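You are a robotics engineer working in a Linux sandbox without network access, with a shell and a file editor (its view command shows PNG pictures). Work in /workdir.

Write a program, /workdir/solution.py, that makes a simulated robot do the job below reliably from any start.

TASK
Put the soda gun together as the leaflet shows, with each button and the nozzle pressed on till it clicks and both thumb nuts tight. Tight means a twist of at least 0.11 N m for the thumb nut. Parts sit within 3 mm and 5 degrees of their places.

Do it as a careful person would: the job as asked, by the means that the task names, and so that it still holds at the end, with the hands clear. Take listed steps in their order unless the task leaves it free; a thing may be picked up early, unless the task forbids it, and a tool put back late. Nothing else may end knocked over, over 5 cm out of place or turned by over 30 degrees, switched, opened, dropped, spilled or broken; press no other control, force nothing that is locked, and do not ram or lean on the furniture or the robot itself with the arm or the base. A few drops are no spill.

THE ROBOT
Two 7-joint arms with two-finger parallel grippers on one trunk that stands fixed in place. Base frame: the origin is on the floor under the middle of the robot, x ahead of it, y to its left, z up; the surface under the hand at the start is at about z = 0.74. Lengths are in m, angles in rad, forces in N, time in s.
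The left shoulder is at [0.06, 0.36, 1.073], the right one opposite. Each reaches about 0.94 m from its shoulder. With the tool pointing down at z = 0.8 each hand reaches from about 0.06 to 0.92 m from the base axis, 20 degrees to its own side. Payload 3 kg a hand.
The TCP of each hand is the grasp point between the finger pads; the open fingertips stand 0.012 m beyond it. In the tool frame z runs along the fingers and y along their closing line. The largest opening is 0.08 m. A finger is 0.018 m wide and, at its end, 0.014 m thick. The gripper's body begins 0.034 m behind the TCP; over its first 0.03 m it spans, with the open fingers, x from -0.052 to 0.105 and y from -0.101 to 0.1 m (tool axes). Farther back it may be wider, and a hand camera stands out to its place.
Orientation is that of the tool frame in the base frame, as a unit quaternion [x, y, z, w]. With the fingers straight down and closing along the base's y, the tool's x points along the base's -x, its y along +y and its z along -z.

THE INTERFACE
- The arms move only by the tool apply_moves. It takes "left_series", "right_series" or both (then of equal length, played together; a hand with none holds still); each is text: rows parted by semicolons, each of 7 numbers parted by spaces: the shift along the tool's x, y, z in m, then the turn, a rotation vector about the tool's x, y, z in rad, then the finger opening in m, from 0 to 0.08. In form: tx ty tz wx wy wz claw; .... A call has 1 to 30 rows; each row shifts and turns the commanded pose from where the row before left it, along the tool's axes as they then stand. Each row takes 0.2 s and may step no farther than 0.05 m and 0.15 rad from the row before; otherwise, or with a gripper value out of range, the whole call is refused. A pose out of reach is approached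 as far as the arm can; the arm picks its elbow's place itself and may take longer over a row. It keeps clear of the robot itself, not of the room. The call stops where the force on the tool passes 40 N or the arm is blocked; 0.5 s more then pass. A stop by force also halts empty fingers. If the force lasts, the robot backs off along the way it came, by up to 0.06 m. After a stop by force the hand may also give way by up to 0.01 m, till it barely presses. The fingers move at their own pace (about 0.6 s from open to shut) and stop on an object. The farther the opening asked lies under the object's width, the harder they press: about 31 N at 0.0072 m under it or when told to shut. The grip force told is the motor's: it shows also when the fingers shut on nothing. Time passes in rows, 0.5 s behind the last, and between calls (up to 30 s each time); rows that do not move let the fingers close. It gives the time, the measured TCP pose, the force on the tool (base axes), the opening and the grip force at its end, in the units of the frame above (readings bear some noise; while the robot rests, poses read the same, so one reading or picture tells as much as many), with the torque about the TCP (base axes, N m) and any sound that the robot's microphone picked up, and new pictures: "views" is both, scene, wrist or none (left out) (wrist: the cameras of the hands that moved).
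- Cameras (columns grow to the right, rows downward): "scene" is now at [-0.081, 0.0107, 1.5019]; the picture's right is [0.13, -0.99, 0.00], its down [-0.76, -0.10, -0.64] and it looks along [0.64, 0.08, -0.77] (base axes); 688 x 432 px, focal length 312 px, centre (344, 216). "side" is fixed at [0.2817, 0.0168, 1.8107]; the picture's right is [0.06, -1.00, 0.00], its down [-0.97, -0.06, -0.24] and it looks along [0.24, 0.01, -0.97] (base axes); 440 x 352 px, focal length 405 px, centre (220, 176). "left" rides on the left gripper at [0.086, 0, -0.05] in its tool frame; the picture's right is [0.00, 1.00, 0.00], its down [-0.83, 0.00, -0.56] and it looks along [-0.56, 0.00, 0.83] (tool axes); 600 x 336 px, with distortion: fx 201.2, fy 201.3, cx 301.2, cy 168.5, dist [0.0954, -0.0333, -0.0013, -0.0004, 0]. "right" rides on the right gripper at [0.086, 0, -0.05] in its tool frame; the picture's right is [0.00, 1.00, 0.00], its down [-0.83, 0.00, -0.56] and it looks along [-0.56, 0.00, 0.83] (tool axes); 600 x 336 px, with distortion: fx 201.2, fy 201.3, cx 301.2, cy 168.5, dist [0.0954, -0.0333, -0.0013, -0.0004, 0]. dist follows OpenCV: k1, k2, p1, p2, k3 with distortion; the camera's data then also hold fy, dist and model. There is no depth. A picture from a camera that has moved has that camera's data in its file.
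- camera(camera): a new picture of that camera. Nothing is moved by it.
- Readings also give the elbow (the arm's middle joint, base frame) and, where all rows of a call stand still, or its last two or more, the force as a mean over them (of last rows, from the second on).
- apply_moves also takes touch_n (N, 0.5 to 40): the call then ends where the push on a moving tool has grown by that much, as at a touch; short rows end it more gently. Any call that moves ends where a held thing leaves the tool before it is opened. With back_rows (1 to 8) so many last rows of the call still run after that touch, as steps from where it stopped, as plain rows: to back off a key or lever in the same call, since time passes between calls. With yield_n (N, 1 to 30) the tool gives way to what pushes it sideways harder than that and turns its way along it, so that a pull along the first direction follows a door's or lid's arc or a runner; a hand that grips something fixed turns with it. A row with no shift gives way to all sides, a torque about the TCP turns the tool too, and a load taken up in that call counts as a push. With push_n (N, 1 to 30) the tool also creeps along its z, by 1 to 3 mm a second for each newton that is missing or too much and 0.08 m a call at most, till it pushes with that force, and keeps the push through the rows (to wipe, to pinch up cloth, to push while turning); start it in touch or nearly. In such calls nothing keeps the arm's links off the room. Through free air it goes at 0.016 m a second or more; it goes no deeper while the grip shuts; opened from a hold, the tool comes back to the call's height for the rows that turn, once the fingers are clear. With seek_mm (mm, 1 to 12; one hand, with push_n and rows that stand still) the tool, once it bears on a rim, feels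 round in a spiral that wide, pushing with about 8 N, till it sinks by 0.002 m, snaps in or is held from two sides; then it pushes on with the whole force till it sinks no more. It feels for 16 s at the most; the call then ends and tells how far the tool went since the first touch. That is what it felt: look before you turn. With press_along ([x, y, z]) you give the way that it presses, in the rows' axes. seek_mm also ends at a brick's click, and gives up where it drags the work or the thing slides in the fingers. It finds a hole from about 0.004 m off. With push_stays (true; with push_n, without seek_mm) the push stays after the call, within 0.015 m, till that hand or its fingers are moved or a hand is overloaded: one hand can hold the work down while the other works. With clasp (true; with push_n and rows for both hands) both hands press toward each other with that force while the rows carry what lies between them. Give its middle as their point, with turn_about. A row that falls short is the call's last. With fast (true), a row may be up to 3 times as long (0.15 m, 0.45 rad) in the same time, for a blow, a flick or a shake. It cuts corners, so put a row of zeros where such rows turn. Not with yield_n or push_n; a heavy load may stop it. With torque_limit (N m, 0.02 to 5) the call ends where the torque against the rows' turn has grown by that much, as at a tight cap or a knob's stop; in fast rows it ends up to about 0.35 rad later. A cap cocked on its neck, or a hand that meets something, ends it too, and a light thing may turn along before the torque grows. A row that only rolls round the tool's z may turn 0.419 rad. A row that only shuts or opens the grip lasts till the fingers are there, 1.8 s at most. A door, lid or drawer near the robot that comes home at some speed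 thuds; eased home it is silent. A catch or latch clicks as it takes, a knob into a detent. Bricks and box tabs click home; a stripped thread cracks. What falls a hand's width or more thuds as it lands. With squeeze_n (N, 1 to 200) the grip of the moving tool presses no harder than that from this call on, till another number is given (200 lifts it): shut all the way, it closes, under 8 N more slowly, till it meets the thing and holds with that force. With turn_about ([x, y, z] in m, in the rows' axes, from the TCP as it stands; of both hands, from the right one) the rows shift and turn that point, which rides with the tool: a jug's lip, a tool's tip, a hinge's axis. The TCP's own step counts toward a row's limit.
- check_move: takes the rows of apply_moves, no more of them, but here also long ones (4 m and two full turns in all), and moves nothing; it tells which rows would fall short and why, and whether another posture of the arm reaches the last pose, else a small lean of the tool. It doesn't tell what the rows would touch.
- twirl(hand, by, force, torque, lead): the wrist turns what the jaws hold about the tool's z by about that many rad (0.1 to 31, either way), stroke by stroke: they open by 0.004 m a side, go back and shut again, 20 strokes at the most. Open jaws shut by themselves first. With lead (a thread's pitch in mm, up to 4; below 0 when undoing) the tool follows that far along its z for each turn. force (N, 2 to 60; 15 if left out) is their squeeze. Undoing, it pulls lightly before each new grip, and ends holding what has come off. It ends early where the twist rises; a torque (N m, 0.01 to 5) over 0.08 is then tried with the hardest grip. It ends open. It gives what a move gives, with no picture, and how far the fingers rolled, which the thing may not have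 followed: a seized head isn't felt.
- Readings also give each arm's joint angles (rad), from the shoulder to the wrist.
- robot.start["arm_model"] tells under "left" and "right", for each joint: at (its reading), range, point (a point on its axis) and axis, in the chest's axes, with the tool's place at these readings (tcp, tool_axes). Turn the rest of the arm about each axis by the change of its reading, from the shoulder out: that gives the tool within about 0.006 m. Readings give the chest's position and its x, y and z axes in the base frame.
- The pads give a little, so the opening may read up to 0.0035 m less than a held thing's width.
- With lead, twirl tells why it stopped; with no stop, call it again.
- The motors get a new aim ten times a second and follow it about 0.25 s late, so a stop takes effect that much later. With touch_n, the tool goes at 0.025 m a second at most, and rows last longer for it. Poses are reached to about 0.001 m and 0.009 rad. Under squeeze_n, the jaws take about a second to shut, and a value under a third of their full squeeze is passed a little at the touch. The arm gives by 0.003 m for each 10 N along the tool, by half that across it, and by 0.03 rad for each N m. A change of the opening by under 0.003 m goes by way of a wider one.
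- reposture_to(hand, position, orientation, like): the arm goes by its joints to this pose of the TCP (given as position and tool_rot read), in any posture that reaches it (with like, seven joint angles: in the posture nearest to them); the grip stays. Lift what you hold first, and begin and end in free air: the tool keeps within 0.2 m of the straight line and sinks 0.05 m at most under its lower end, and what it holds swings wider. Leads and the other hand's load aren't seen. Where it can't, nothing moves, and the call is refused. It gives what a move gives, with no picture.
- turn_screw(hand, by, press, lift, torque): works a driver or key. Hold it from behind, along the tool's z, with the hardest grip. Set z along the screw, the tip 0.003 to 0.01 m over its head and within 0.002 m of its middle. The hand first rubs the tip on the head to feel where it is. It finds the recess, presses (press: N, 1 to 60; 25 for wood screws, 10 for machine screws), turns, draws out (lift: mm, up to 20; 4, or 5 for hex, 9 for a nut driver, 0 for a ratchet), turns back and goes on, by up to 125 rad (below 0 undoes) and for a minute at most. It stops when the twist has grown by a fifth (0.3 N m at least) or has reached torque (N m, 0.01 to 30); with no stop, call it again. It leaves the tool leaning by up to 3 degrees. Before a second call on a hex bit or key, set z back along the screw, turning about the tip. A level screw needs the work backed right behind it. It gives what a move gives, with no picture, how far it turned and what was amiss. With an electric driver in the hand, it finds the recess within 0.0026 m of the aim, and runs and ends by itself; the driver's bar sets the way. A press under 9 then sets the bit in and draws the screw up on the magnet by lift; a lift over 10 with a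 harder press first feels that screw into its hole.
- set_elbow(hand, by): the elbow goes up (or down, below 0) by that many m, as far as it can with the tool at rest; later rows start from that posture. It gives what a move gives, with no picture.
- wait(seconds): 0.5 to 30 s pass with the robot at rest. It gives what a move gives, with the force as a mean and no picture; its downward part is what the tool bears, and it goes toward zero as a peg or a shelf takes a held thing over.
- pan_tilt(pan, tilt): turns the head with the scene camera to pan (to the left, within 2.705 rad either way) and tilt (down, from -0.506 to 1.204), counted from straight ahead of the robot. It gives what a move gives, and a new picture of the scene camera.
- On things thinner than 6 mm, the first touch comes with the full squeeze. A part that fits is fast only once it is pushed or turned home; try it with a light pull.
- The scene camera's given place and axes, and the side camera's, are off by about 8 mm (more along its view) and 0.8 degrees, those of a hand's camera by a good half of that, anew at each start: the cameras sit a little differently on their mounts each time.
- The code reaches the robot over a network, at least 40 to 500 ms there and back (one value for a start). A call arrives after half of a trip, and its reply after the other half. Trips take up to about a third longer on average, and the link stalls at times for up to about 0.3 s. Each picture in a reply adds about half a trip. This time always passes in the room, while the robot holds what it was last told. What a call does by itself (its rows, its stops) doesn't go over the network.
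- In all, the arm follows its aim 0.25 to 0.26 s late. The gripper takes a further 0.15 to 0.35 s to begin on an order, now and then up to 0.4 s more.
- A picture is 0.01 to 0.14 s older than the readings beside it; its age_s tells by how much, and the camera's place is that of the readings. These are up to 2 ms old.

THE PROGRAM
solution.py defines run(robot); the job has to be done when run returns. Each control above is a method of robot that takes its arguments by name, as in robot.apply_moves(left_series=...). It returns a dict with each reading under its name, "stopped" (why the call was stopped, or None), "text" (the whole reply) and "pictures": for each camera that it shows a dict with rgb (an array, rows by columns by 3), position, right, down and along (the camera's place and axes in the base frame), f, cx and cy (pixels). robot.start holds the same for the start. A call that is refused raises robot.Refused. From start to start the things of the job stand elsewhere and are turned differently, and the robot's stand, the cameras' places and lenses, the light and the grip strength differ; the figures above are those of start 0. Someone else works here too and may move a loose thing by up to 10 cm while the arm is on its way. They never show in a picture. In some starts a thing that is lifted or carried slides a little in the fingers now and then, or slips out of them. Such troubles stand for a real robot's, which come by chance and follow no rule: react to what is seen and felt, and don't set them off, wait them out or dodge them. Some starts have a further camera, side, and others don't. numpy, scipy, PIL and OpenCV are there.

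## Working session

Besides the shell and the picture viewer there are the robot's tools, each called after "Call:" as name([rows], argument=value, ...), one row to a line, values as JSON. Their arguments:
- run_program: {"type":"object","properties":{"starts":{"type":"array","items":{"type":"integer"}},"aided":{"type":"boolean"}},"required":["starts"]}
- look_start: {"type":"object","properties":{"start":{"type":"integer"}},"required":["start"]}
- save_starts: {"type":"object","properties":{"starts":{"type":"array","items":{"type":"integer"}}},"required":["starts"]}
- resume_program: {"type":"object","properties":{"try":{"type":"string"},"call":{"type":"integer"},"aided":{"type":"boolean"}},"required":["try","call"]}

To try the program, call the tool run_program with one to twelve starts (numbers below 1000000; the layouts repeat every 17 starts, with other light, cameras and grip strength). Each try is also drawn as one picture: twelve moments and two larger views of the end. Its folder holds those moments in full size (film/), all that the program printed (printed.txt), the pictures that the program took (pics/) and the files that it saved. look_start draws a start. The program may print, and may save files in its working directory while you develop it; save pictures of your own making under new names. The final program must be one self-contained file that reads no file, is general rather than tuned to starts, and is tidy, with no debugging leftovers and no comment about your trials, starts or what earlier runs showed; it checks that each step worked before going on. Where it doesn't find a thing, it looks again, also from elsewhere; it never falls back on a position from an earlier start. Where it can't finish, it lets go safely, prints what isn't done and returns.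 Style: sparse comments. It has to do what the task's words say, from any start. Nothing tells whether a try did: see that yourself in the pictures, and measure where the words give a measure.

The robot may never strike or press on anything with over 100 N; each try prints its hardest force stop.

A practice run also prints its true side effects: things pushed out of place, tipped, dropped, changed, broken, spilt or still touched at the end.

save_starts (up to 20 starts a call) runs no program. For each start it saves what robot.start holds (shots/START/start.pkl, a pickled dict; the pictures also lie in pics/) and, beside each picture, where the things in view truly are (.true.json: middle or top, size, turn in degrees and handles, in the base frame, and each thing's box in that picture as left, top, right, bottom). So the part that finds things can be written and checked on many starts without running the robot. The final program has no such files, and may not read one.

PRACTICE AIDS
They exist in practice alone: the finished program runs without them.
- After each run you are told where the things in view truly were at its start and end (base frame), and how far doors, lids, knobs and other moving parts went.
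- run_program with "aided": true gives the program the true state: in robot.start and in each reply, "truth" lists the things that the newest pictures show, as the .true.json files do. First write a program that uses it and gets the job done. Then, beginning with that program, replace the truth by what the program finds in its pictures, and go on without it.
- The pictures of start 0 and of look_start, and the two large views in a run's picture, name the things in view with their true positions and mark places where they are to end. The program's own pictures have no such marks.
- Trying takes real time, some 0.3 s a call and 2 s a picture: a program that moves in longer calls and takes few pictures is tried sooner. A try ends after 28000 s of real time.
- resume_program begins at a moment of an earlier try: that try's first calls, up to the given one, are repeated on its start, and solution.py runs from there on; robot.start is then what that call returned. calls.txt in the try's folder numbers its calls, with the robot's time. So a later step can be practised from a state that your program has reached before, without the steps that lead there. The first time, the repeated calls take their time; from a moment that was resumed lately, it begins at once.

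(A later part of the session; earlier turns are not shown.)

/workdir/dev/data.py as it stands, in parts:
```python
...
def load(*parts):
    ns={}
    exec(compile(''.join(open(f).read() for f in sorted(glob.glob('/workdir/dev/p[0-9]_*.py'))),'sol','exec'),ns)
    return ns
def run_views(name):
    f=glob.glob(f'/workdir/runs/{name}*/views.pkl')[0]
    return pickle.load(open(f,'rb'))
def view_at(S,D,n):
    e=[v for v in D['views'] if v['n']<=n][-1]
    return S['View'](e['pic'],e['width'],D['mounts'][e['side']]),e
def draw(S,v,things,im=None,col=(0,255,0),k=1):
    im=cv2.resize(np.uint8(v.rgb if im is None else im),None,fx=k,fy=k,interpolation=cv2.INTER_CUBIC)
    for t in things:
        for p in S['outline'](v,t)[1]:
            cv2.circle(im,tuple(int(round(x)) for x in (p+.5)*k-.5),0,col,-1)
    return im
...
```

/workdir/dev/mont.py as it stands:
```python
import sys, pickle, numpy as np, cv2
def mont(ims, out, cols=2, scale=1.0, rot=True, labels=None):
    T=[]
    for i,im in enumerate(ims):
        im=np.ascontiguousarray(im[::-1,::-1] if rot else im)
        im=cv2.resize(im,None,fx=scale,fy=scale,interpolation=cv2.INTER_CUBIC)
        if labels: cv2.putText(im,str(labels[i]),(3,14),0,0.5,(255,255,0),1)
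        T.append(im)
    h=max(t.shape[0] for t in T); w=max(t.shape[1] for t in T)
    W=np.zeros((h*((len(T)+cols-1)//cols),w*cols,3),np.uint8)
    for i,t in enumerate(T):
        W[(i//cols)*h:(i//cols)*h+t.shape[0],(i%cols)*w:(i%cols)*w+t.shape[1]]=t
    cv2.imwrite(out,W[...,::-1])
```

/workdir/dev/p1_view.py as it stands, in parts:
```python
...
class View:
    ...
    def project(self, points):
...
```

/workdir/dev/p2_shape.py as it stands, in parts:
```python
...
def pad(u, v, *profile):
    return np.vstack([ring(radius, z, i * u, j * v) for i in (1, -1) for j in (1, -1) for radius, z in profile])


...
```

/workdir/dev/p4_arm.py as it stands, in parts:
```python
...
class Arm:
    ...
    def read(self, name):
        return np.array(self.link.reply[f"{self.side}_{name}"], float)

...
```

```bash
cd /workdir; cat dev/p7_job.py; cat dev/dbg.py; cat dev/brief.sh
```

```text
# ---------------------------------------------------------------- the job

OVER_BUTTONS = TABLE + 0.0885 + FINGERTIP
THREAD = 33  # rad that a nut turns at the least


class Job(Bench):
    def __init__(self, robot):
        super().__init__(robot)
        self.held = None

    def plan_for(self, name, shifted):
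        """A plan that seats the part, rights it, or shifts it to a handier place; and whether it seats it."""
        kind, part, heights = kind_of(name), self.loose[name], self.heights(name)

        def plan(holds, target, target_heights, limit=1.0):
            return choose_plan(self.arms, holds, GRIPS[kind][1], part, points_near(heights, part.p),
                               target, points_near(target_heights, target.p * [1, 1, 0]), limit)

        if part.shape.tilt:
            best = plan(holds_when_tipped(part.shape, True), self.free_spot(name, STANCES[kind][0]), heights)
            shifts = holds_when_tipped(part.shape, False)
        else:
            beside_gun = np.where(heights_of([self.gun, *self.fitted.values()]) > 0, 0, heights)
            best = plan(holds_for(kind, True), seat_of(self.gun, name), beside_gun)
            shifts = holds_for(kind, False)
        limit = 1.0 if best is None else 0.0 if shifted else best.cost - (0.6 if part.shape.tilt else 0.3)
        shift = plan(shifts, self.free_spot(name, part.shape), heights, limit)
        return shift or best, not shift and not part.shape.tilt

    def fetch(self, name):
        """Takes the part in such a way that it can go straight to its seat."""
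        doubted = shifted = False
        for _ in range(12):
            if name not in self.loose:
                self.search(name)
            before = self.loose[name]
            plan, seating = self.plan_for(name, shifted)
            arm = plan.arm if plan else self.arms[int(before.p[1] > 0)]
            arm.claw = GRIPS[kind_of(name)][1]
            if not self.sight(name, arm, plan.take.yaw if plan else 0.0):
                continue
            part = self.loose[name]
            turn = 0.0 if is_round(part.shape) else wrap(part.yaw - before.yaw)
            turn = wrap(2 * turn) / 2 if name == "plate" else turn
            if part.shape is not before.shape or gap(part.p, before.p) > 0.004 or abs(turn) > 0.15:
                continue
            if not plan:
                raise Trouble("no hand can get at it")
            plan = plan._replace(take=hand_on(part, plan.hold, plan.take.yaw + turn))
            if not self.approach(name, plan) and not doubted:
                doubted = True
                self.disturbed.add(name)
                continue
            self.grasp(name, plan)
            if seating:
                return plan
            self.set_down(plan.put, plan.target)
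            shifted = True
        raise Trouble("it can't be fetched")

    def approach(self, name, plan):
        """Brings the open hand just over the part; tells whether the part is still there."""
        self.travel(plan.arm, plan.take.shifted(UP * 0.08))
        plan.arm.go(plan.take.shifted(UP * 0.03), 0.001, touch_n=8)
        return still_there(plan.arm.look(), self.loose[name], name, self.things(name))

    def grasp(self, name, plan):
        width, opening = GRIPS[kind_of(name)]
        plan.arm.go(plan.take, 0.001, touch_n=8)
        # Fingers that lean sideways would wedge the part against the table if they squeezed hard.
        plan.arm.set_claw(SHUT, squeeze_n=7 if plan.hold.roll else 200)
        self.held = name, plan
        if abs(plan.arm.width - width) > (0.005 if self.loose[name].shape.tilt or plan.hold.roll else 0.0015):
            self.let_go(opening)
            raise Trouble("the fingers did not close on it as they should")
        del self.loose[name]

    def bring_over(self, pose):
        arm = self.held[1].arm
        self.travel(arm, pose)
        if arm.width < 0.008:
            raise Trouble("it has slipped out")

    def let_go(self, opening):
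        arm = self.held[1].arm
        arm.set_claw(opening)
        self.held = None
        arm.move(arm.pose.shifted(UP * 0.04))

    def set_down(self, pose, spot):
        name, plan = self.held
        self.bring_over(pose.shifted(UP * 0.025))
        plan.arm.feel_to(pose.shifted(-UP * 0.015), 4)
        plan.arm.ease(-UP)
        self.loose[name] = spot
        self.disturbed.add(name)
        self.let_go(GRIPS[kind_of(name)][1])

    def unload(self):
        """Puts down what a failed step has left in the hand."""
        if self.held:
            name, plan = self.held
            plan.arm.set_claw(SHUT)
            if plan.arm.width > 0.008:
                spot = self.free_spot(name, plan.target.shape)
                poses = [hand_on(spot, plan.hold, yaw, plan.hold.turn) for yaw in ALL_ROUND]
                around = points_near(self.heights(name), spot.p)
                self.set_down(best_pose(plan.arm, poses, around, GRIPS[kind_of(name)][1])[1] or poses[0], spot)
            self.held = None

    def click_on(self, plan, way, depth, forces):
        """From that far before the seat, presses the held part on till it clicks."""
        before = plan.put.shifted(-way * depth)
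        plan.arm.go(before.shifted(-way * 0.007), 0.001, touch_n=8)
        plan.arm.go(before, 0.0007, touch_n=8)
        if not any(plan.arm.press(way, force, 4) for force in forces):
            plan.arm.move(before.shifted(-way * 0.007))
            raise Trouble("it did not click")

    def mount_button(self, plan):
        self.bring_over(plan.put.shifted(UP * 0.03))
        self.click_on(plan, -UP, 0.0115, (20, 26, 26))
        self.let_go(0.022)

    def mount_plate(self, plan):
        arm, seat = plan.arm, plan.target
        self.bring_over(plan.put.shifted(UP * 0.05))
        view = arm.look()
        plate = Thing(PLATE, seat.p + arm.at - plan.put.p, seat.yaw + wrap(arm.pose.yaw - plan.put.yaw))
        if fit([view], plate, "plate", (6, 4, 3, 2, 1.5), lifted=True) < 0.5:
            raise Trouble("it has slipped in the fingers")
        put = Pose(seat.world(plate.local(arm.at)), arm.pose.yaw + seat.yaw - plate.yaw, plan.hold.pitch)
        arm.go(put.shifted(UP * 0.022), 0.0006, touch_n=6)
        arm.feel_to(put.shifted(-UP * 0.002), 5)
        if arm.at[2] > put.p[2] + 0.0015:
            arm.press(-UP, 10, 3)
        arm.ease(-UP)
        if arm.at[2] > put.p[2] + 0.002:
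            raise Trouble("it does not go down over the buttons")
        self.let_go(0.072)

    def mount_nut(self, plan):
        arm = plan.arm
        self.bring_over(plan.put.shifted(UP * 0.03))
        arm.go(plan.put.shifted(UP * 0.011), 0.0006, touch_n=6)
        arm.press(-UP, 8, 3)
        if arm.at[2] > plan.put.p[2] + 0.0065:
            raise Trouble("it does not go onto the stud")
        if not self.turn_down(arm):
            for _ in range(2):
                if arm.link.call("twirl", hand=arm.side, by=-31, force=15, lead=-0.8)["stopped"]:
                    break
            raise Trouble("it does not turn down tight")
        # A slow turn with the hardest grip takes the twist safely past the mark.
        arm.set_claw(SHUT, squeeze_n=200)
        arm.play([[0, 0, 0, 0, 0, 0.012]] * 25, torque_limit=0.4)
        self.let_go(GRIPS["nut"][1])

    def turn_down(self, arm):
        """Twirls the nut down its thread; tells whether it then stands the twist twice."""
        rolled, stood = 0.0, False
        for _ in range(9):
            reply = arm.link.call("twirl", hand=arm.side, by=13, force=15, torque=0.125, lead=0.8)
            # The hand sinks with the nut, and its fingertips would catch on the buttons.
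            arm.claw = GRIPS["nut"][1]
            arm.go(arm.pose.shifted(UP * (OVER_BUTTONS - arm.at[2])), 0.001)
            rolled += reply["fingers rolled"]
            stands = "torque asked for" in str(reply["stopped"])
            if stood and stands and reply["fingers rolled"] < 0.5 and rolled > THREAD:
                return True
            stood = stands
        return False

    def mount_nozzle(self, plan):
        way = -heading(self.gun.yaw)
        self.bring_over(plan.put.shifted(UP * 0.06 - way * 0.025))
        self.click_on(plan, way, 0.018, (26, 30, 30))
        self.let_go(GRIPS["nozzle"][1])

    def assemble(self):
        self.learn()
        for name in ORDER:
            for _ in range(6):
                try:
                    self.unload()
                    getattr(self, "mount_" + kind_of(name))(self.fetch(name))
                    self.fitted[name] = seat_of(self.gun, name)
                    break
                except Trouble as trouble:
                    print(f"{name}: {trouble}")
                    self.disturbed.add(name)
            else:
                raise Trouble(f"the {name} can't be fitted")

    def retire(self):
        self.unload()
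        for arm in self.arms:
            self.park(arm)


def run(robot):
    job = Job(robot)
    for step in (job.assemble, job.retire, job.retire):
        try:
            step()
        except Trouble as trouble:
            print(f"Stopped: {trouble}")
    left = [name for name in ORDER if name not in job.fitted]
    print("Not done: " + ", ".join(left) if left else "The soda gun is assembled.")


# ======== development only
import pickle, time, traceback
_LOG = open('log.txt', 'w'); _VIEWS = []; _T = {}
def _log(*a): print(*a, file=_LOG, flush=True)
def _r(v, k=1000): return (np.asarray(v, float) * k).round(1).tolist()
_call = Link.call
def _logged(self, name, **a):
    r = _call(self, name, **a)
    self.n = getattr(self, 'n', 0) + 1
    side = a.get('hand') or ('left' if 'left_series' in a else 'right')
    ex = {k: v for k, v in a.items() if 'series' not in k and k not in ('hand', 'position', 'orientation', 'like', 'press_along')}
    ser = a.get(side + '_series', '')
    more = {k: r[k] for k in r if k in ('heard', 'fingers rolled', 'strokes') or 'first touch' in k}
    _log(f"#{self.n} t{r['time']:.0f} {side[0]} {name[:5]} {ser.count(';') + 1} {ex or ''} p{_r(np.array(r[side + '_position']) - UP * TABLE)} F{_r(r[side + '_force'], 1)} w{r[side + '_gripper_width'] * 1000:.1f} g{r[side + '_gripper_force']:.0f} m{r[side + '_moment'][2]} j{r[side + '_joint angles'][2]:.1f} e{r[side + '_elbow'][1]:.2f} {more or ''} {(r['stopped'] or '').split('; the commanded')[0][-70:]}")
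    if 'truth' in r and r.get('pictures'):
        for t in r['truth']:
            if any(k in t['name'] for k in ('button', 'nut', 'nozzle')):
                key = (t['name'], *np.round(t['centre'], 3), t['tilt'] + (t['yaw'] * 3 if 'nut' in t['name'] else 0))
                if not any(k[0] == key[0] and np.abs(np.subtract(k[1:4], key[1:4])).max() < .0015 and abs(k[4] - key[4]) < 2 for k in _T):
                    _T[key] = 1; _log('   truth', t['name'], t['centre'], 'tilt', t['tilt'], 'yaw', t['yaw'])
    return r
Link.call = _logged
_look = Arm.look
def _looked(self):
    v = _look(self)
    _VIEWS.append(dict(n=self.link.n, side=self.side, pic=self.link.reply['pictures'][self.side], width=self.width, truth=self.link.reply.get('truth')))
    return v
Arm.look = _looked
def _wrap(cls, name, show=lambda self, a, r: ''):
    f = getattr(cls, name)
    def g(self, *a):
        _log('>>', name, *[x for x in a if isinstance(x, str)])
        try:
            r = f(self, *a)
        except Trouble as e:
            _log('!!', name, e); raise
        s = show(self, a, r)
        if s: _log('<<', name, s)
        return r
    setattr(cls, name, g)
_pl = lambda p: p and f"cost {p.cost:.2f} {p.arm.side} {tuple(round(float(x), 4) for x in (*p.hold[1:5], p.hold.turn))} take {_r(p.take.p - UP * TABLE)} {p.take.yaw:.2f} put {_r(p.put.p - UP * TABLE)} {p.put.yaw:.2f}"
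_th = lambda t: f"{_r(t.p - UP * TABLE)} yaw {np.degrees(wrap(t.yaw)):.0f} tilt {np.degrees(t.shape.tilt):.0f}"
_wrap(Job, 'learn', lambda s, a, r: f"gun {_r(s.gun.p)} {np.degrees(s.gun.yaw):.2f} mounts {[_r(x.mount) for x in s.arms]}" + str({n: _r(p.p[:2]) for n, p in s.loose.items()}))
_wrap(Job, 'plan_for', lambda s, a, r: f"{a[0]} {_pl(r[0])} direct {r[1]}")
_wrap(Job, 'sight', lambda s, a, r: f"{r} {_th(s.loose[a[0]]) if r else ''}")
_wrap(Job, 'search', lambda s, a, r: _th(s.loose[a[0]]))
_wrap(Job, 'approach', lambda s, a, r: f'{a[0]} {r}')
for _n in dir(Job):
    if _n.startswith('mount_') or _n in ('grasp', 'set_down'): _wrap(Job, _n)
_fit = fit
def fit(views, thing, *a, **k):
    p0, y0 = thing.p.copy(), thing.yaw
    r = _fit(views, thing, *a, **k)
    if k and k.get('lifted') and len(views) == 1: _log('   fit', a[0], f'{r:.2f}', _r(thing.p - p0), f'{np.degrees(thing.yaw - y0):.2f}')
    return r
_init = Job.__init__
def _inited(self, robot):
    _init(self, robot); _T2.append(self)
_T2 = []
Job.__init__ = _inited
_run = run
def run(robot):
    try:
        _run(robot)
    finally:
        j = _T2[0]
        pickle.dump(dict(views=_VIEWS, gun=j.gun and (j.gun.p, j.gun.yaw), mounts={a.side: a.mount for a in j.arms}, clutter=j.clutter.astype(np.float16)), open('views.pkl', 'wb'))
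        if j.gun: print('gun', _r(j.gun.p[:2]), round(np.degrees(j.gun.yaw), 2), 'cpu', round(time.process_time()))
#!/bin/sh
# troubles and relays of runs
for d in /workdir/runs/$1*; do echo "== $d $(tail -n 1 $d/calls.txt)"; grep -n -E '^!!|direct False|sight False|approach .* False|>> search' $d/log.txt | cut -c1-${2:-170} | head -${3:-14}; done
```

```bash
cd /workdir; ls runs/026_start80 runs/026_start80/film | head -40; grep -n "nozzle" runs/026_start80/log.txt | head -30; cat dev/data.py; cat dev/t28.py dev/t30.py
```

```text
runs/026_start80:
calls.txt
film
film.png
log.txt
pics
printed.txt
solution.py
views.pkl

runs/026_start80/film:
00_0s.png
01_81s.png
02_187s.png
03_364s.png
04_790s.png
05_1141s.png
06_1564s.png
07_2140s.png
08_2918s.png
09_3409s.png
10_3980s.png
11_4557s.png
46:<< learn gun [682.3, -80.3, 740.0] 90.02 mounts [[-1.7, 0.6, 6.7, -5.8, 2.1, 1.9, -6.0], [0.7, -4.7, 3.4, -0.9, 10.0, 4.1, -115.4]]{'nozzle': [582.6, 33.5], 'plate': [474.5, -257.9], 'red': [585.1, -115.1], 'green': [584.2, -268.0], 'blue': [596.4, -157.2], 'yellow': [525.1, 135.5], 'white': [789.6, 63.6], 'orange': [582.1, 143.2], 'front nut': [800.8, -108.0], 'rear nut': [670.3, -365.6]}
417:>> plan_for nozzle
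418:<< plan_for nozzle cost 0.48 left (0.003, 0.0225, 0.36, 0.0, 0.0) take [583.1, 32.4, 32.1] 5.15 put [682.3, 13.5, 54.0] 4.71 direct True
419:>> sight nozzle
427:>> approach nozzle
434:<< approach nozzle True
435:>> grasp nozzle
439:>> mount_nozzle
443:!! mount_nozzle the left arm was stopped: stopped in row 1 (left hand): the held thing left the tool; the commanded pose is now the measured one
445:>> search nozzle
467:>> plan_for nozzle
468:<< plan_for nozzle cost 0.57 right (0.0, 0.0225, -0.3, 0.0, 0.0) take [254.5, -112.6, 22.5] 1.52 put [504.0, 1.5, 22.5] 1.57 direct False
469:>> sight nozzle
478:>> search nozzle
499:>> plan_for nozzle
500:<< plan_for nozzle cost 0.60 right (0.0, 0.0225, -0.3, 0.0, 0.0) take [254.5, -114.8, 22.5] 1.52 put [504.0, 1.5, 22.5] 1.57 direct False
501:>> sight nozzle
510:>> search nozzle
531:>> plan_for nozzle
532:<< plan_for nozzle cost 0.59 right (0.0, 0.0225, -0.3, 0.0, 0.0) take [254.8, -114.1, 22.5] 1.52 put [504.0, 1.5, 22.5] 1.57 direct False
533:>> sight nozzle
542:>> search nozzle
563:>> plan_for nozzle
564:<< plan_for nozzle cost 0.64 right (0.0, 0.0225, -0.3, 0.0, 0.0) take [254.2, -115.8, 22.5] 1.57 put [504.0, 1.5, 22.5] 1.57 direct False
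565:>> sight nozzle
574:>> search nozzle
595:>> plan_for nozzle
596:<< plan_for nozzle cost 0.59 right (0.0, 0.0225, -0.3, 0.0, 0.0) take [254.7, -114.1, 22.5] 1.52 put [504.0, 1.5, 22.5] 1.57 direct False
597:>> sight nozzle
606:>> search nozzle
import sys, glob, pickle, json, numpy as np, cv2
sys.path.insert(0,'/workdir/dev')
from mont import mont
np.set_printoptions(suppress=True,linewidth=200,precision=4)
def survey(s):
    return pickle.load(open(glob.glob(f'/workdir/runs/00[789]_start{s}/shots.pkl')[0],'rb'))
def truth(s):
    T={}
    for sh in survey(s):
        for t in sh['truth']:
            T[(t['name'],round(t['centre'][0],2),round(t['centre'][1],2))]=t
    return list(T.values())
def load(*parts):
    ns={}
    exec(compile(''.join(open(f).read() for f in sorted(glob.glob('/workdir/dev/p[0-9]_*.py'))),'sol','exec'),ns)
    return ns
def run_views(name):
    f=glob.glob(f'/workdir/runs/{name}*/views.pkl')[0]
    return pickle.load(open(f,'rb'))
def view_at(S,D,n):
    e=[v for v in D['views'] if v['n']<=n][-1]
    return S['View'](e['pic'],e['width'],D['mounts'][e['side']]),e
def draw(S,v,things,im=None,col=(0,255,0),k=1):
    im=cv2.resize(np.uint8(v.rgb if im is None else im),None,fx=k,fy=k,interpolation=cv2.INTER_CUBIC)
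    for t in things:
        for p in S['outline'](v,t)[1]:
            cv2.circle(im,tuple(int(round(x)) for x in (p+.5)*k-.5),0,col,-1)
    return im
def sights(run):
    """(name, found, [call numbers of its views])"""
    out=[]; cur=None
    for l in open(glob.glob(f'/workdir/runs/{run}*/log.txt')[0]):
        if l.startswith('>> sight'): cur=[l[9:].strip(),None,[]]
        elif cur and "'views'" in l: cur[2].append(int(l.split()[0][1:]))
        elif cur and l.startswith('<< sight'): cur[1]=l.split()[2]=='True'; out.append(cur); cur=None
        elif l.startswith('!!'): cur=None
    return out
from data import *
S=load()
ims=[]
for spec in sys.argv[1:]:
    run,k=spec.split(':'); D=run_views(run)
    L=open(glob.glob(f'/workdir/runs/{run}*/log.txt')[0]).read()
    L=L[L.index('>> plan_for nozzle'):]
    res=[l for l in L.split('\n') if l.startswith('<< sight')]
    ss=[s for s in sights(run) if s[0]=='nozzle']
    l=res[int(k)]; p=np.array(eval(l[l.index('['):l.index(']')+1]))/1000+[0,0,.74]
    th=S['Thing'](S['NOZZLE'],p,np.radians(float(l.split('yaw')[1].split()[0])))
    col=[]
    for n in ss[int(k)][2]:
        v,e=view_at(S,D,n); c=v.project(p+[0,0,.015]).astype(int)
        im=np.pad(draw(S,v,[th],im=255*(v.rgb/255)**.6,k=3),((200,200),(200,200),(0,0)))
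        col.append(im[c[1]*3+20:c[1]*3+380,c[0]*3+20:c[0]*3+380])
    ims.append(np.vstack(col))
cv2.imwrite('/workdir/v/a.png',np.hstack(ims)[...,::-1])
from data import *
S=load()
D=run_views('024_start64'); ims=[]
for s in [s for s in sights('024_start64') if s[0]=='rear nut']:
    col=[]
    for n in s[2]:
        v,e=view_at(S,D,n); p=np.array([.689,-.078,.74]); c=v.project(p+[0,0,.01]).astype(int)
        im=np.pad(draw(S,v,[S['Thing'](S['NUT'],p)],im=255*(v.rgb/255)**.6,k=3),((200,200),(200,200),(0,0)))
        col.append(im[c[1]*3+50:c[1]*3+350,c[0]*3+50:c[0]*3+350])
    ims.append(np.vstack(col))
cv2.imwrite('/workdir/v/a.png',np.hstack(ims)[...,::-1])
```

View /workdir/start0/pics/000_scene.png

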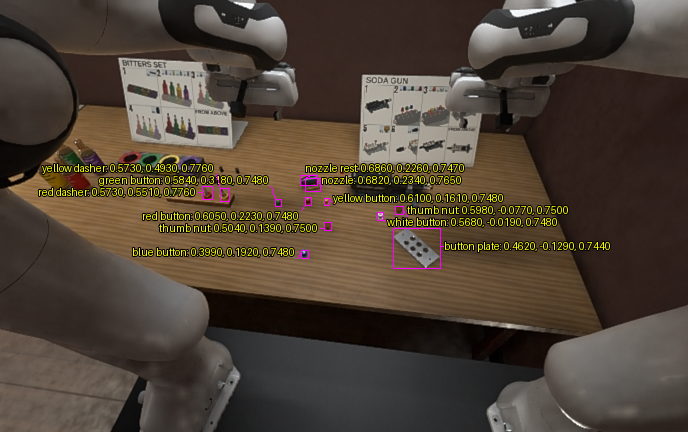

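View /workdir/runs/026_start80/film.png

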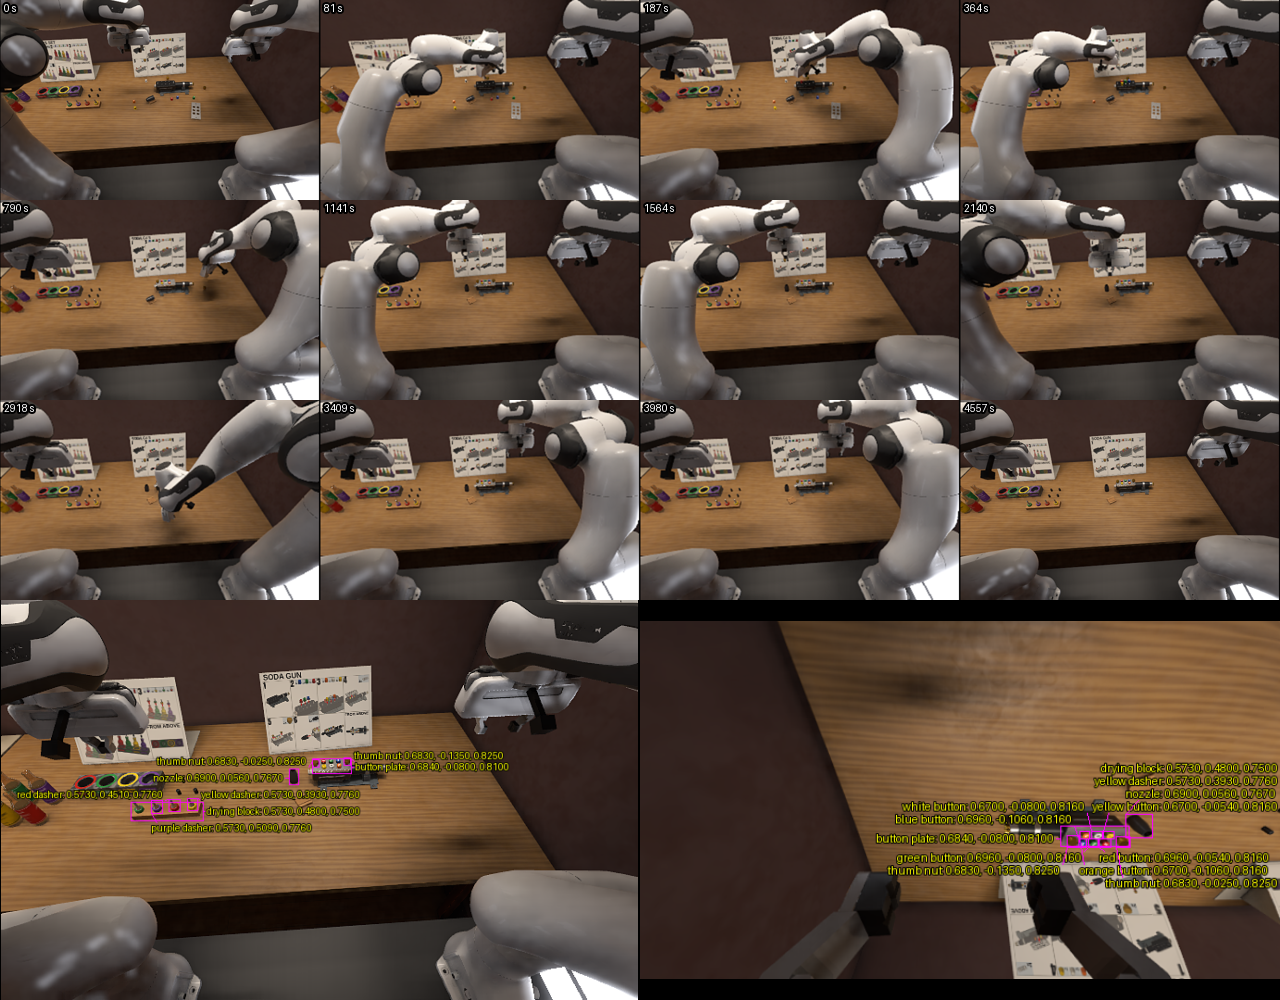

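```bash
cd /workdir; sed -n 417,480p runs/026_start80/log.txt | cut -c1-200; cat runs/026_start80/printed.txt
```

```text
>> plan_for nozzle
<< plan_for nozzle cost 0.48 left (0.003, 0.0225, 0.36, 0.0, 0.0) take [583.1, 32.4, 32.1] 5.15 put [682.3, 13.5, 54.0] 4.71 direct True
>> sight nozzle
#321 t1006 r apply 2  p[682.2, -133.3, 168.5] F[0.2, 0.4, -0.4] w37.6 g0 m-0.02 j0.1 e-0.29  
#322 t1009 r repos 1  p[401.0, -390.1, 408.2] F[-0.5, 0.4, 0.1] w37.6 g0 m-0.04 j-0.0 e-0.35  
#323 t1014 l apply 19  p[552.2, 149.0, 138.8] F[-0.1, -0.2, -0.7] w56.4 g0 m-0.01 j0.3 e0.33  
#324 t1015 l apply 1 {'views': 'wrist'} p[552.2, 149.3, 139.0] F[0.3, -0.1, -0.1] w56.4 g0 m0.0 j0.3 e0.33  
#325 t1019 l apply 17  p[698.7, 63.2, 141.2] F[0.8, 0.3, 0.2] w56.4 g0 m0.03 j0.4 e0.27  
#326 t1020 l apply 1 {'views': 'wrist'} p[698.7, 63.2, 141.2] F[-0.2, 0.3, 0.3] w56.4 g0 m-0.01 j0.4 e0.27  
<< sight True [582.7, 33.1, 9.6] yaw 116 tilt 0
>> approach nozzle
#327 t1024 l apply 11  p[583.8, 32.3, 140.2] F[-0.9, -0.1, -0.4] w56.4 g0 m0.02 j0.7 e0.34  
#328 t1026 l repos 1  p[583.7, 32.0, 140.2] F[-1.5, -1.2, -0.1] w56.4 g0 m0.0 j0.3 e0.29  
#329 t1027 l apply 2  p[583.3, 33.9, 113.1] F[-0.3, -0.7, 0.4] w56.4 g0 m0.0 j0.3 e0.28  
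#330 t1030 l apply 3 {'touch_n': 8} p[582.3, 32.5, 61.6] F[0.4, -0.9, -0.5] w56.4 g0 m-0.02 j0.3 e0.28  
#331 t1031 l apply 2 {'touch_n': 8} p[584.3, 32.3, 61.6] F[0.2, 0.6, -0.5] w56.4 g0 m0.01 j0.3 e0.27  
#332 t1032 l apply 1 {'views': 'wrist'} p[584.3, 32.3, 61.6] F[0.3, -0.3, 0.2] w56.4 g0 m-0.03 j0.3 e0.27  
<< approach nozzle True
>> grasp nozzle
#333 t1035 l apply 2 {'touch_n': 8} p[584.4, 31.7, 31.0] F[-0.2, -0.3, 0.4] w56.4 g0 m-0.02 j0.3 e0.27  
#334 t1036 l apply 2 {'touch_n': 8} p[584.2, 32.2, 31.6] F[-0.5, 0.5, 0.9] w56.4 g0 m0.02 j0.3 e0.27  
#335 t1038 l apply 3 {'squeeze_n': 200} p[583.5, 32.1, 31.5] F[-0.4, 0.8, 0.4] w30.7 g31 m0.01 j0.3 e0.27  
>> mount_nozzle
#336 t1040 l apply 4  p[584.5, 32.2, 139.9] F[0.2, 0.0, -0.1] w30.7 g31 m0.01 j0.3 e0.29  
#337 t1042 l apply 7  p[681.8, 39.3, 139.9] F[0.4, 0.4, 0.2] w0.3 g23 m-0.02 j0.4 e0.31 {'heard': 'thud'} 
#338 t1043 l apply 2  p[681.8, 38.9, 140.2] F[0.3, -0.8, -1.2] w0.3 g23 m0.02 j0.4 e0.31  stopped in row 1 (left hand): the held thing left the tool
!! mount_nozzle the left arm was stopped: stopped in row 1 (left hand): the held thing left the tool; the commanded pose is now the measured one
#339 t1044 l apply 3  p[681.8, 39.2, 140.3] F[-0.1, -0.4, 0.3] w0.3 g22 m-0.03 j0.4 e0.31  
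>> search nozzle
#340 t1045 l apply 2  p[681.5, 39.4, 170.0] F[0.4, -0.3, 1.0] w0.3 g23 m0.01 j0.4 e0.31  
#341 t1049 l repos 1  p[400.4, 390.3, 409.3] F[-0.5, 0.6, -0.4] w0.3 g23 m0.02 j0.0 e0.35  
#342 t1052 r apply 11  p[521.5, -250.4, 288.3] F[-0.2, 0.4, 0.9] w37.6 g0 m0.02 j0.2 e-0.34  
#343 t1053 r apply 1 {'views': 'wrist'} p[521.4, -250.6, 288.3] F[0.9, -0.5, -0.1] w37.6 g0 m0.01 j0.2 e-0.34  
#344 t1055 r apply 7  p[519.6, -18.9, 287.6] F[1.0, 0.0, 0.4] w37.6 g0 m0.0 j0.3 e-0.28  
#345 t1056 r apply 1 {'views': 'wrist'} p[519.6, -18.9, 287.6] F[1.4, 0.5, 0.0] w37.6 g0 m0.03 j0.3 e-0.28  
#346 t1059 r apply 7  p[683.7, -40.8, 290.1] F[0.8, -0.3, -0.4] w37.6 g0 m0.03 j0.2 e-0.26  
#347 t1060 r apply 1 {'views': 'wrist'} p[683.6, -40.8, 290.2] F[-0.4, -0.1, 0.7] w37.6 g0 m0.02 j0.2 e-0.26  
#348 t1062 r apply 7  p[679.9, -250.4, 288.1] F[-0.6, 0.6, -0.1] w37.6 g0 m-0.01 j0.2 e-0.34  
#349 t1064 r apply 1 {'views': 'wrist'} p[680.0, -250.3, 288.1] F[-0.4, -0.3, -0.3] w37.6 g0 m-0.02 j0.2 e-0.34  
#350 t1065 r apply 3  p[641.6, -257.0, 318.3] F[-0.1, -0.4, 0.1] w37.6 g0 m0.0 j0.2 e-0.34  
#351 t1068 r repos 1  p[400.7, -390.1, 408.7] F[-0.3, -0.5, -0.2] w37.6 g0 m0.0 j0.0 e-0.35  
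#352 t1071 l apply 11  p[520.0, 250.6, 287.8] F[-0.7, 0.9, -0.8] w0.3 g24 m0.03 j0.2 e0.34  
#353 t1072 l apply 1 {'views': 'wrist'} p[519.8, 250.3, 288.2] F[-0.3, -0.2, 0.6] w0.3 g23 m0.02 j0.2 e0.34  
#354 t1075 l apply 7  p[517.2, 19.3, 288.8] F[-0.5, -0.1, -0.4] w0.3 g23 m0.02 j0.3 e0.28  
#355 t1076 l apply 1 {'views': 'wrist'} p[517.3, 19.6, 288.9] F[-0.5, 1.1, 0.1] w0.3 g23 m0.0 j0.3 e0.28  
#356 t1078 l apply 7  p[681.8, 41.2, 290.3] F[-0.8, 0.4, 0.1] w0.3 g23 m0.01 j0.2 e0.26  
#357 t1079 l apply 1 {'views': 'wrist'} p[681.7, 41.1, 290.6] F[-0.7, 0.4, -0.5] w0.3 g22 m0.02 j0.2 e0.26  
#358 t1082 l apply 7  p[681.7, 251.7, 289.4] F[-0.3, -0.4, 0.4] w0.3 g23 m0.01 j0.2 e0.34  
#359 t1083 l apply 1 {'views': 'wrist'} p[681.7, 251.5, 289.3] F[0.1, -0.2, -0.7] w0.3 g23 m0.01 j0.2 e0.34  
<< search [254.4, -114.1, -0.0] yaw 87 tilt 0
>> plan_for nozzle
<< plan_for nozzle cost 0.57 right (0.0, 0.0225, -0.3, 0.0, 0.0) take [254.5, -112.6, 22.5] 1.52 put [504.0, 1.5, 22.5] 1.57 direct False
>> sight nozzle
#360 t1089 l apply 3  p[636.0, 258.5, 318.7] F[-0.3, 0.3, 0.0] w0.3 g23 m0.01 j0.2 e0.34  
#361 t1092 l repos 1  p[400.0, 391.2, 409.4] F[-0.3, -0.3, -0.8] w0.3 g23 m0.02 j0.0 e0.34  
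#362 t1096 r apply 17  p[369.4, -147.2, 137.3] F[0.4, -0.6, -0.5] w55.9 g0 m-0.02 j0.4 e-0.31  
#363 t1097 r apply 1 {'views': 'wrist'} p[369.5, -147.4, 137.4] F[-0.3, -0.5, 0.3] w55.9 g0 m0.03 j0.4 e-0.31  
#364 t1101 r apply 13  p[160.1, -43.0, 139.4] F[-1.1, 0.0, -0.7] w55.9 g0 m0.01 j0.7 e-0.31  
#365 t1103 r repos 1  p[159.9, -42.7, 139.3] F[-0.6, 0.3, 0.7] w55.9 g0 m-0.02 j0.1 e-0.32  
#366 t1104 r apply 1 {'views': 'wrist'} p[160.0, -42.7, 139.4] F[-0.6, 0.0, -0.1] w55.9 g0 m0.04 j0.1 e-0.32  
<< sight False 
>> search nozzle
#367 t1112 r apply 25  p[520.5, -249.7, 288.2] F[-0.5, 0.8, 0.0] w55.9 g0 m-0.02 j-0.4 e-0.32  
#368 t1114 r apply 1 {'views': 'wrist'} p[520.3, -249.7, 288.3] F[-0.1, -0.9, -0.2] w55.9 g0 m-0.03 j-0.4 e-0.32  
plate: the right arm was stopped: stopped in row 7 (right hand): the held thing left the tool; the commanded pose is now the measured one
nozzle: the left arm was stopped: stopped in row 1 (left hand): the held thing left the tool; the commanded pose is now the measured one
nozzle: it can't be fetched
nozzle: it can't be fetched
nozzle: it can't be fetched
nozzle: it can't be fetched
nozzle: it can't be fetched
Stopped: the nozzle can't be fitted
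Not done: nozzle
gun [682.3, -80.3] 90.02 cpu 498
```

```bash
cd /workdir/dev; cat > t34.py <<'E'
from data import *
S=load()
D=run_views('026_start80')
p=np.array([.690,.056,.74])
ims=[]
vs=[]
for n in (343,345,347,349,353,355,357,359):
    v,e=view_at(S,D,n); vs.append(v); c=v.project(p+[0,0,.025]).astype(int)
    im=np.pad(draw(S,v,[],im=255*(v.rgb/255)**.6,k=4),((300,300),(300,300),(0,0)))
    ims.append(im[c[1]*4+150:c[1]*4+450,c[0]*4+150:c[0]*4+450])
cv2.imwrite('/workdir/v/a.png',np.vstack([np.hstack(ims[:4]),np.hstack(ims[4:])])[...,::-1])
gun=S['Thing'](S['GUN'],*D['gun'])
others=[gun]+[S['seat_of'](gun,n) for n in S['ORDER'][:-1]]
maps=S['from_above'](vs,'nozzle',0.024)
image = maps.sum(0).filled(0) / np.maximum(maps.count(0), 3)
floor=S['heights_of'](others); image[floor>0]=0
print(S['peaks'](image,S['NOZZLE'],S['SEARCHES']['nozzle'][1]))
cv2.imwrite('/workdir/v/b.png',cv2.resize(np.uint8(255*image),None,fx=2,fy=2))
th,mark=S['best_stance'](vs,'nozzle',p,0,others,True)
print(th.p,th.shape.tilt,[th.shape is s for s in S['STANCES']['nozzle']],mark,S['contrast'](vs,th,'nozzle',others))
E
python3 t34.py
```

```text
[(np.float32(0.60126585), array([ 0.26, -0.12,  0.74]), 1.5707963705062866), (np.float32(0.58751607), array([ 0.26 , -0.244,  0.74 ]), 4.71238899230957), (np.float32(0.55303156), array([ 0.26 , -0.048,  0.74 ]), 4.71238899230957), (np.float32(0.54815406), array([ 0.26 , -0.028,  0.74 ]), 1.5707963705062866)]
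[0.689  0.0559 0.74  ] 1.5707963267948966 [False, False, True] 0.6888873152048886 0.6688655
```

View /workdir/v/a.png

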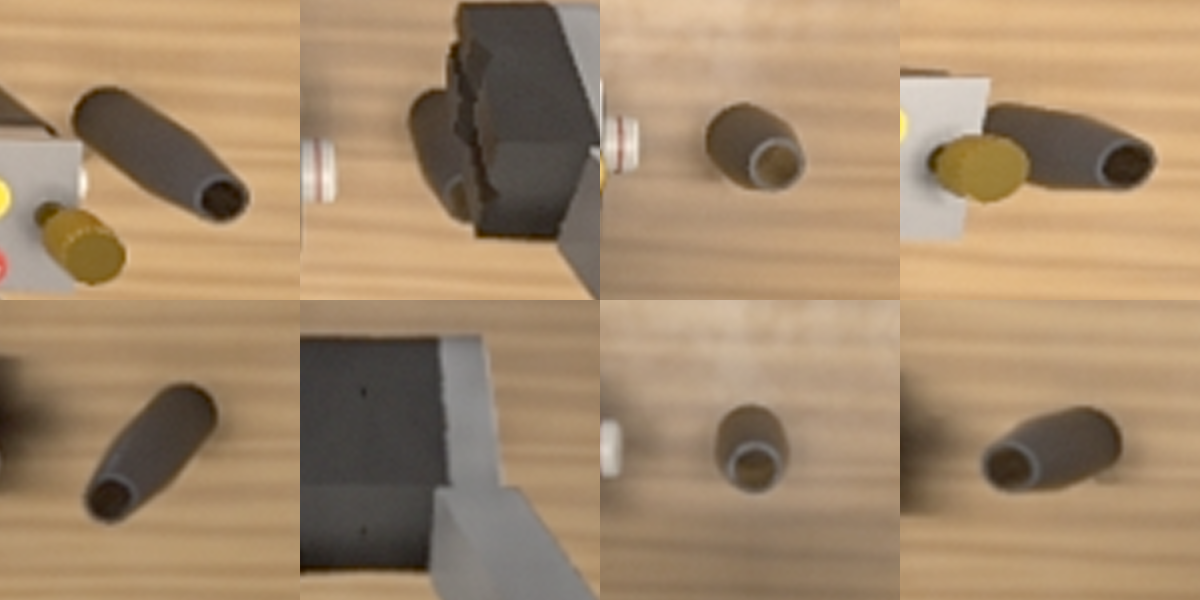

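View /workdir/v/b.png

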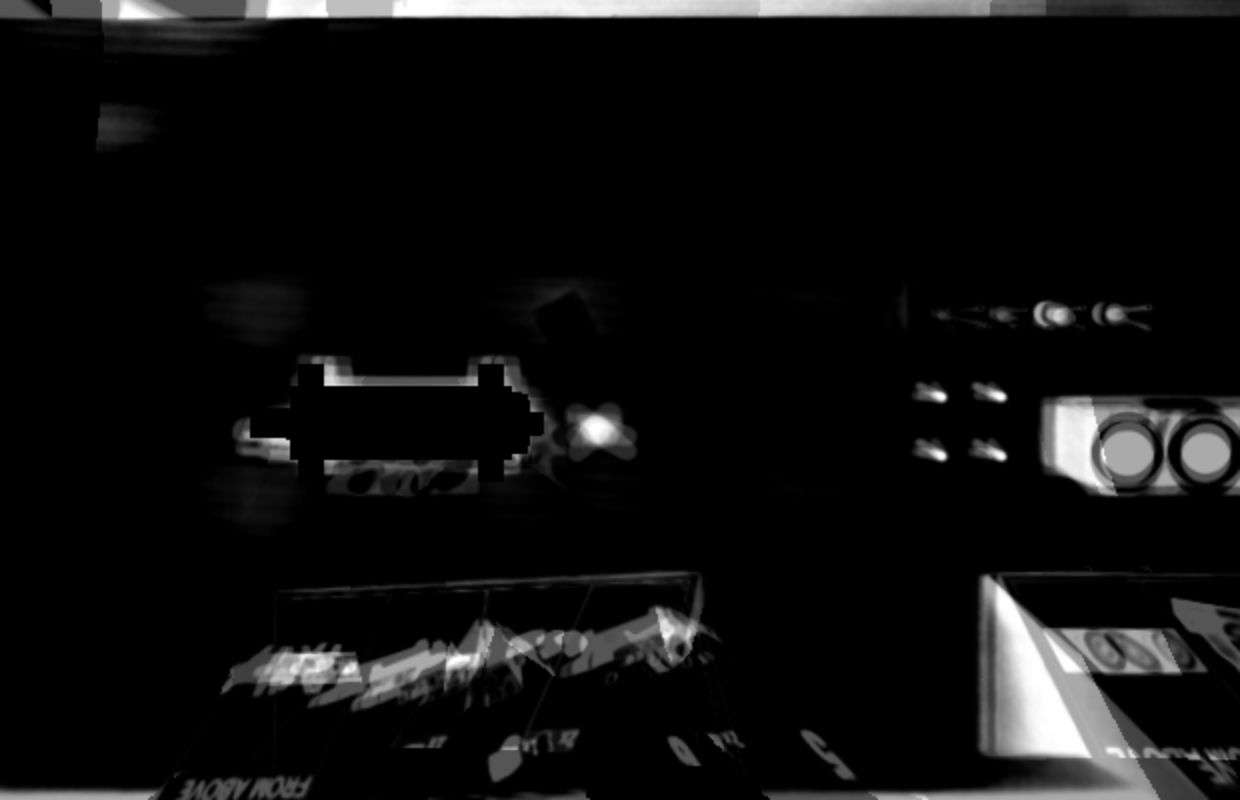

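```bash
cd /workdir; cat > dev/slips.py <<'E'
import glob,re,sys,numpy as np
for f in sorted(glob.glob('/workdir/runs/0*/log.txt')):
    L=open(f).read().split('\n'); gun=None; name=None
    if int(f.split('/')[-2][:3])<int(sys.argv[1]): continue
    out=[]
    for i,l in enumerate(L):
        if l.startswith('<< learn'): gun=eval(l[l.index('['):l.index(']')+1])
        if l.startswith('>> grasp'): name=l[9:]
        if l.startswith('!!') and ('left the tool' in l or 'slipped' in l) and gun:
            j=max(k for k in range(i) if L[k].startswith('#') and ' w0.' not in L[k] and ' w-0' not in L[k])
            pos=lambda s: eval(s[s.index(' p[')+2:s.index(']',s.index(' p['))+1])
            uv=lambda p: (round(p[1]-gun[1]),round(gun[0]-p[0]),round(p[2]))
            nx=[x for x in L[i:] if x.startswith('<< search') or x.startswith('<< sight True')][:1]
            land=nx and (uv(eval(nx[0][nx[0].index('['):nx[0].index(']')+1])),nx[0].split('tilt')[-1])
            out.append(f"   {name}: {uv(pos(L[j]))} -> {uv(pos(L[j+1])) if L[j+1].startswith('#') else ''} lands {land}")
    print(f.split('/')[-2],len(out)); 
    for o in out: print(o)
E
python3 dev/slips.py 18; cat dev/e15.py dev/e14.py | head -80
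```

```text
018_start19 0
018_start20 3
   red: (202, -66, 139) -> (56, -21, 141) lands ((135, -43, 0), ' 96')
   plate: (-28, 244, 141) -> (13, 102, 139) lands ((-30, 142, 0), ' 0')
   plate: (-4, 171, 15) ->  lands ((-31, 142, 0), ' 0')
018_start25 1
   plate: (-139, 122, 140) -> (-140, 123, 139) lands ((-139, 121, 0), ' 0')
018_start26 0
018_start29 1
   plate: (-178, 208, 14) ->  lands ((-180, 214, 0), ' 0')
018_start30 1
   rear nut: (131, 134, 139) -> (-49, 5, 140) lands ((77, 96, 0), ' 0')
020_start34 1
   front nut: (119, 181, 138) -> (63, 25, 138) lands ((113, 158, 0), ' 0')
020_start35 0
020_start38 1
   front nut: (-32, 72, 139) -> (76, 137, 142) lands ((26, 107, 0), ' 0')
020_start39 0
020_start40 0
020_start41 0
020_start44 0
020_start45 0
020_start47 0
020_start48 0
020_start49 0
020_start50 0
024_start53 3
   yellow: (236, 151, 17) ->  lands ((297, 333, 0), ' 180')
   rear nut: (15, 120, 22) ->  lands ((-17, 91, 0), ' 180')
   nozzle: (234, 10, 31) ->  lands ((280, 21, -4), ' 0')
024_start54 1
   rear nut: (-324, 170, 140) -> (-87, 22, 136) lands ((-159, 138, 0), ' 90')
024_start56 0
024_start57 0
024_start59 0
024_start61 0
024_start64 0
024_start65 0
026_start68 1
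   white: (-40, 114, 140) -> (1, 10, 140) lands ((-14, 51, 0), ' 0')
026_start70 0
026_start71 3
   front nut: (55, -1, 104) ->  lands ((55, 0, 80), ' 0')
   front nut: (55, -1, 102) ->  lands ((55, 0, 80), ' 0')
   front nut: (57, 0, 109) ->  lands []
026_start72 0
026_start73 0
026_start74 0
026_start76 0
026_start77 0
026_start79 1
   rear nut: (-21, 133, 21) ->  lands ((-65, 105, 0), ' 180')
026_start80 2
   plate: (-178, 207, 138) -> (-71, 83, 141) lands ((-153, 178, 0), ' 0')
   nozzle: (112, 98, 140) -> (120, 0, 140) lands ((-34, 428, 0), ' 0')
026_start81 1
   front nut: (160, 76, 142) -> (54, 0, 138) lands ((86, -2, 0), ' 90')
026_start84 0

def run(robot):
    link = Link(robot)
    arm = Arm(link, "left"); arm.claw = 0.036
    def nuts():
        arm.claw = 0.036
        r = arm.play([STILL], views="wrist")
        return min((gap(t['centre'], arm.at), t['yaw']) for t in r['truth'] if 'nut' in t['name'])[1]
    p = arm.pose
    arm.go(p._replace(p=np.array([p.p[0], p.p[1], TABLE + 0.1005])), 0.0007)
    print(nuts())
    for tq in (0.04, 0.04, 0.06, 0.08, 0.1, 0.125, 0.125, 0, 0.14, 0.17, 0.2, 0.25, 0.3):
        if tq:
            r = link.call("twirl", hand="left", by=9 if tq < .05 else 4, force=15, torque=tq, lead=0.8 if tq < .05 else 0.05)
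            print(tq, r["fingers rolled"], r["strokes"], (r["stopped"] or '')[-9:], r.get("heard") or '', nuts())
        else:
            arm.set_claw(SHUT, squeeze_n=200); g = arm.read("gripper_force")
            arm.play([[0, 0, 0, 0, 0, 0.012]] * 25, torque_limit=0.4); m = arm.read("moment")
            arm.set_claw(0.036); print('slow', g, m, nuts())

def run(robot):
    link = Link(robot)
    arm = Arm(link, "right"); arm.claw = 0.036
    def nuts():
        r = arm.play([STILL], views="wrist")
        return [t['yaw'] for t in r['truth'] if 'nut' in t['name']][0]
    p = arm.pose
    arm.go(p._replace(p=np.array([p.p[0], p.p[1], TABLE + 0.1])), 0.0007)
    r = link.call("twirl", hand="right", by=15, force=15, torque=0.14, lead=0.1)
    print(r["fingers rolled"], r["stopped"])
    arm.set_claw(SHUT, squeeze_n=200)
    print(nuts(), arm.read("moment"))
    for k in range(30):
        r = arm.play([[0, 0, 0, 0, 0, 0.015 if k < 14 else 0.04], STILL, STILL])
        m = arm.read("moment")[2]
        print(k, round(np.degrees(arm.pose.yaw), 1), m, r.get("heard") or '', nuts(), arm.read("moment")[2], sep=' ', end='; ')
```

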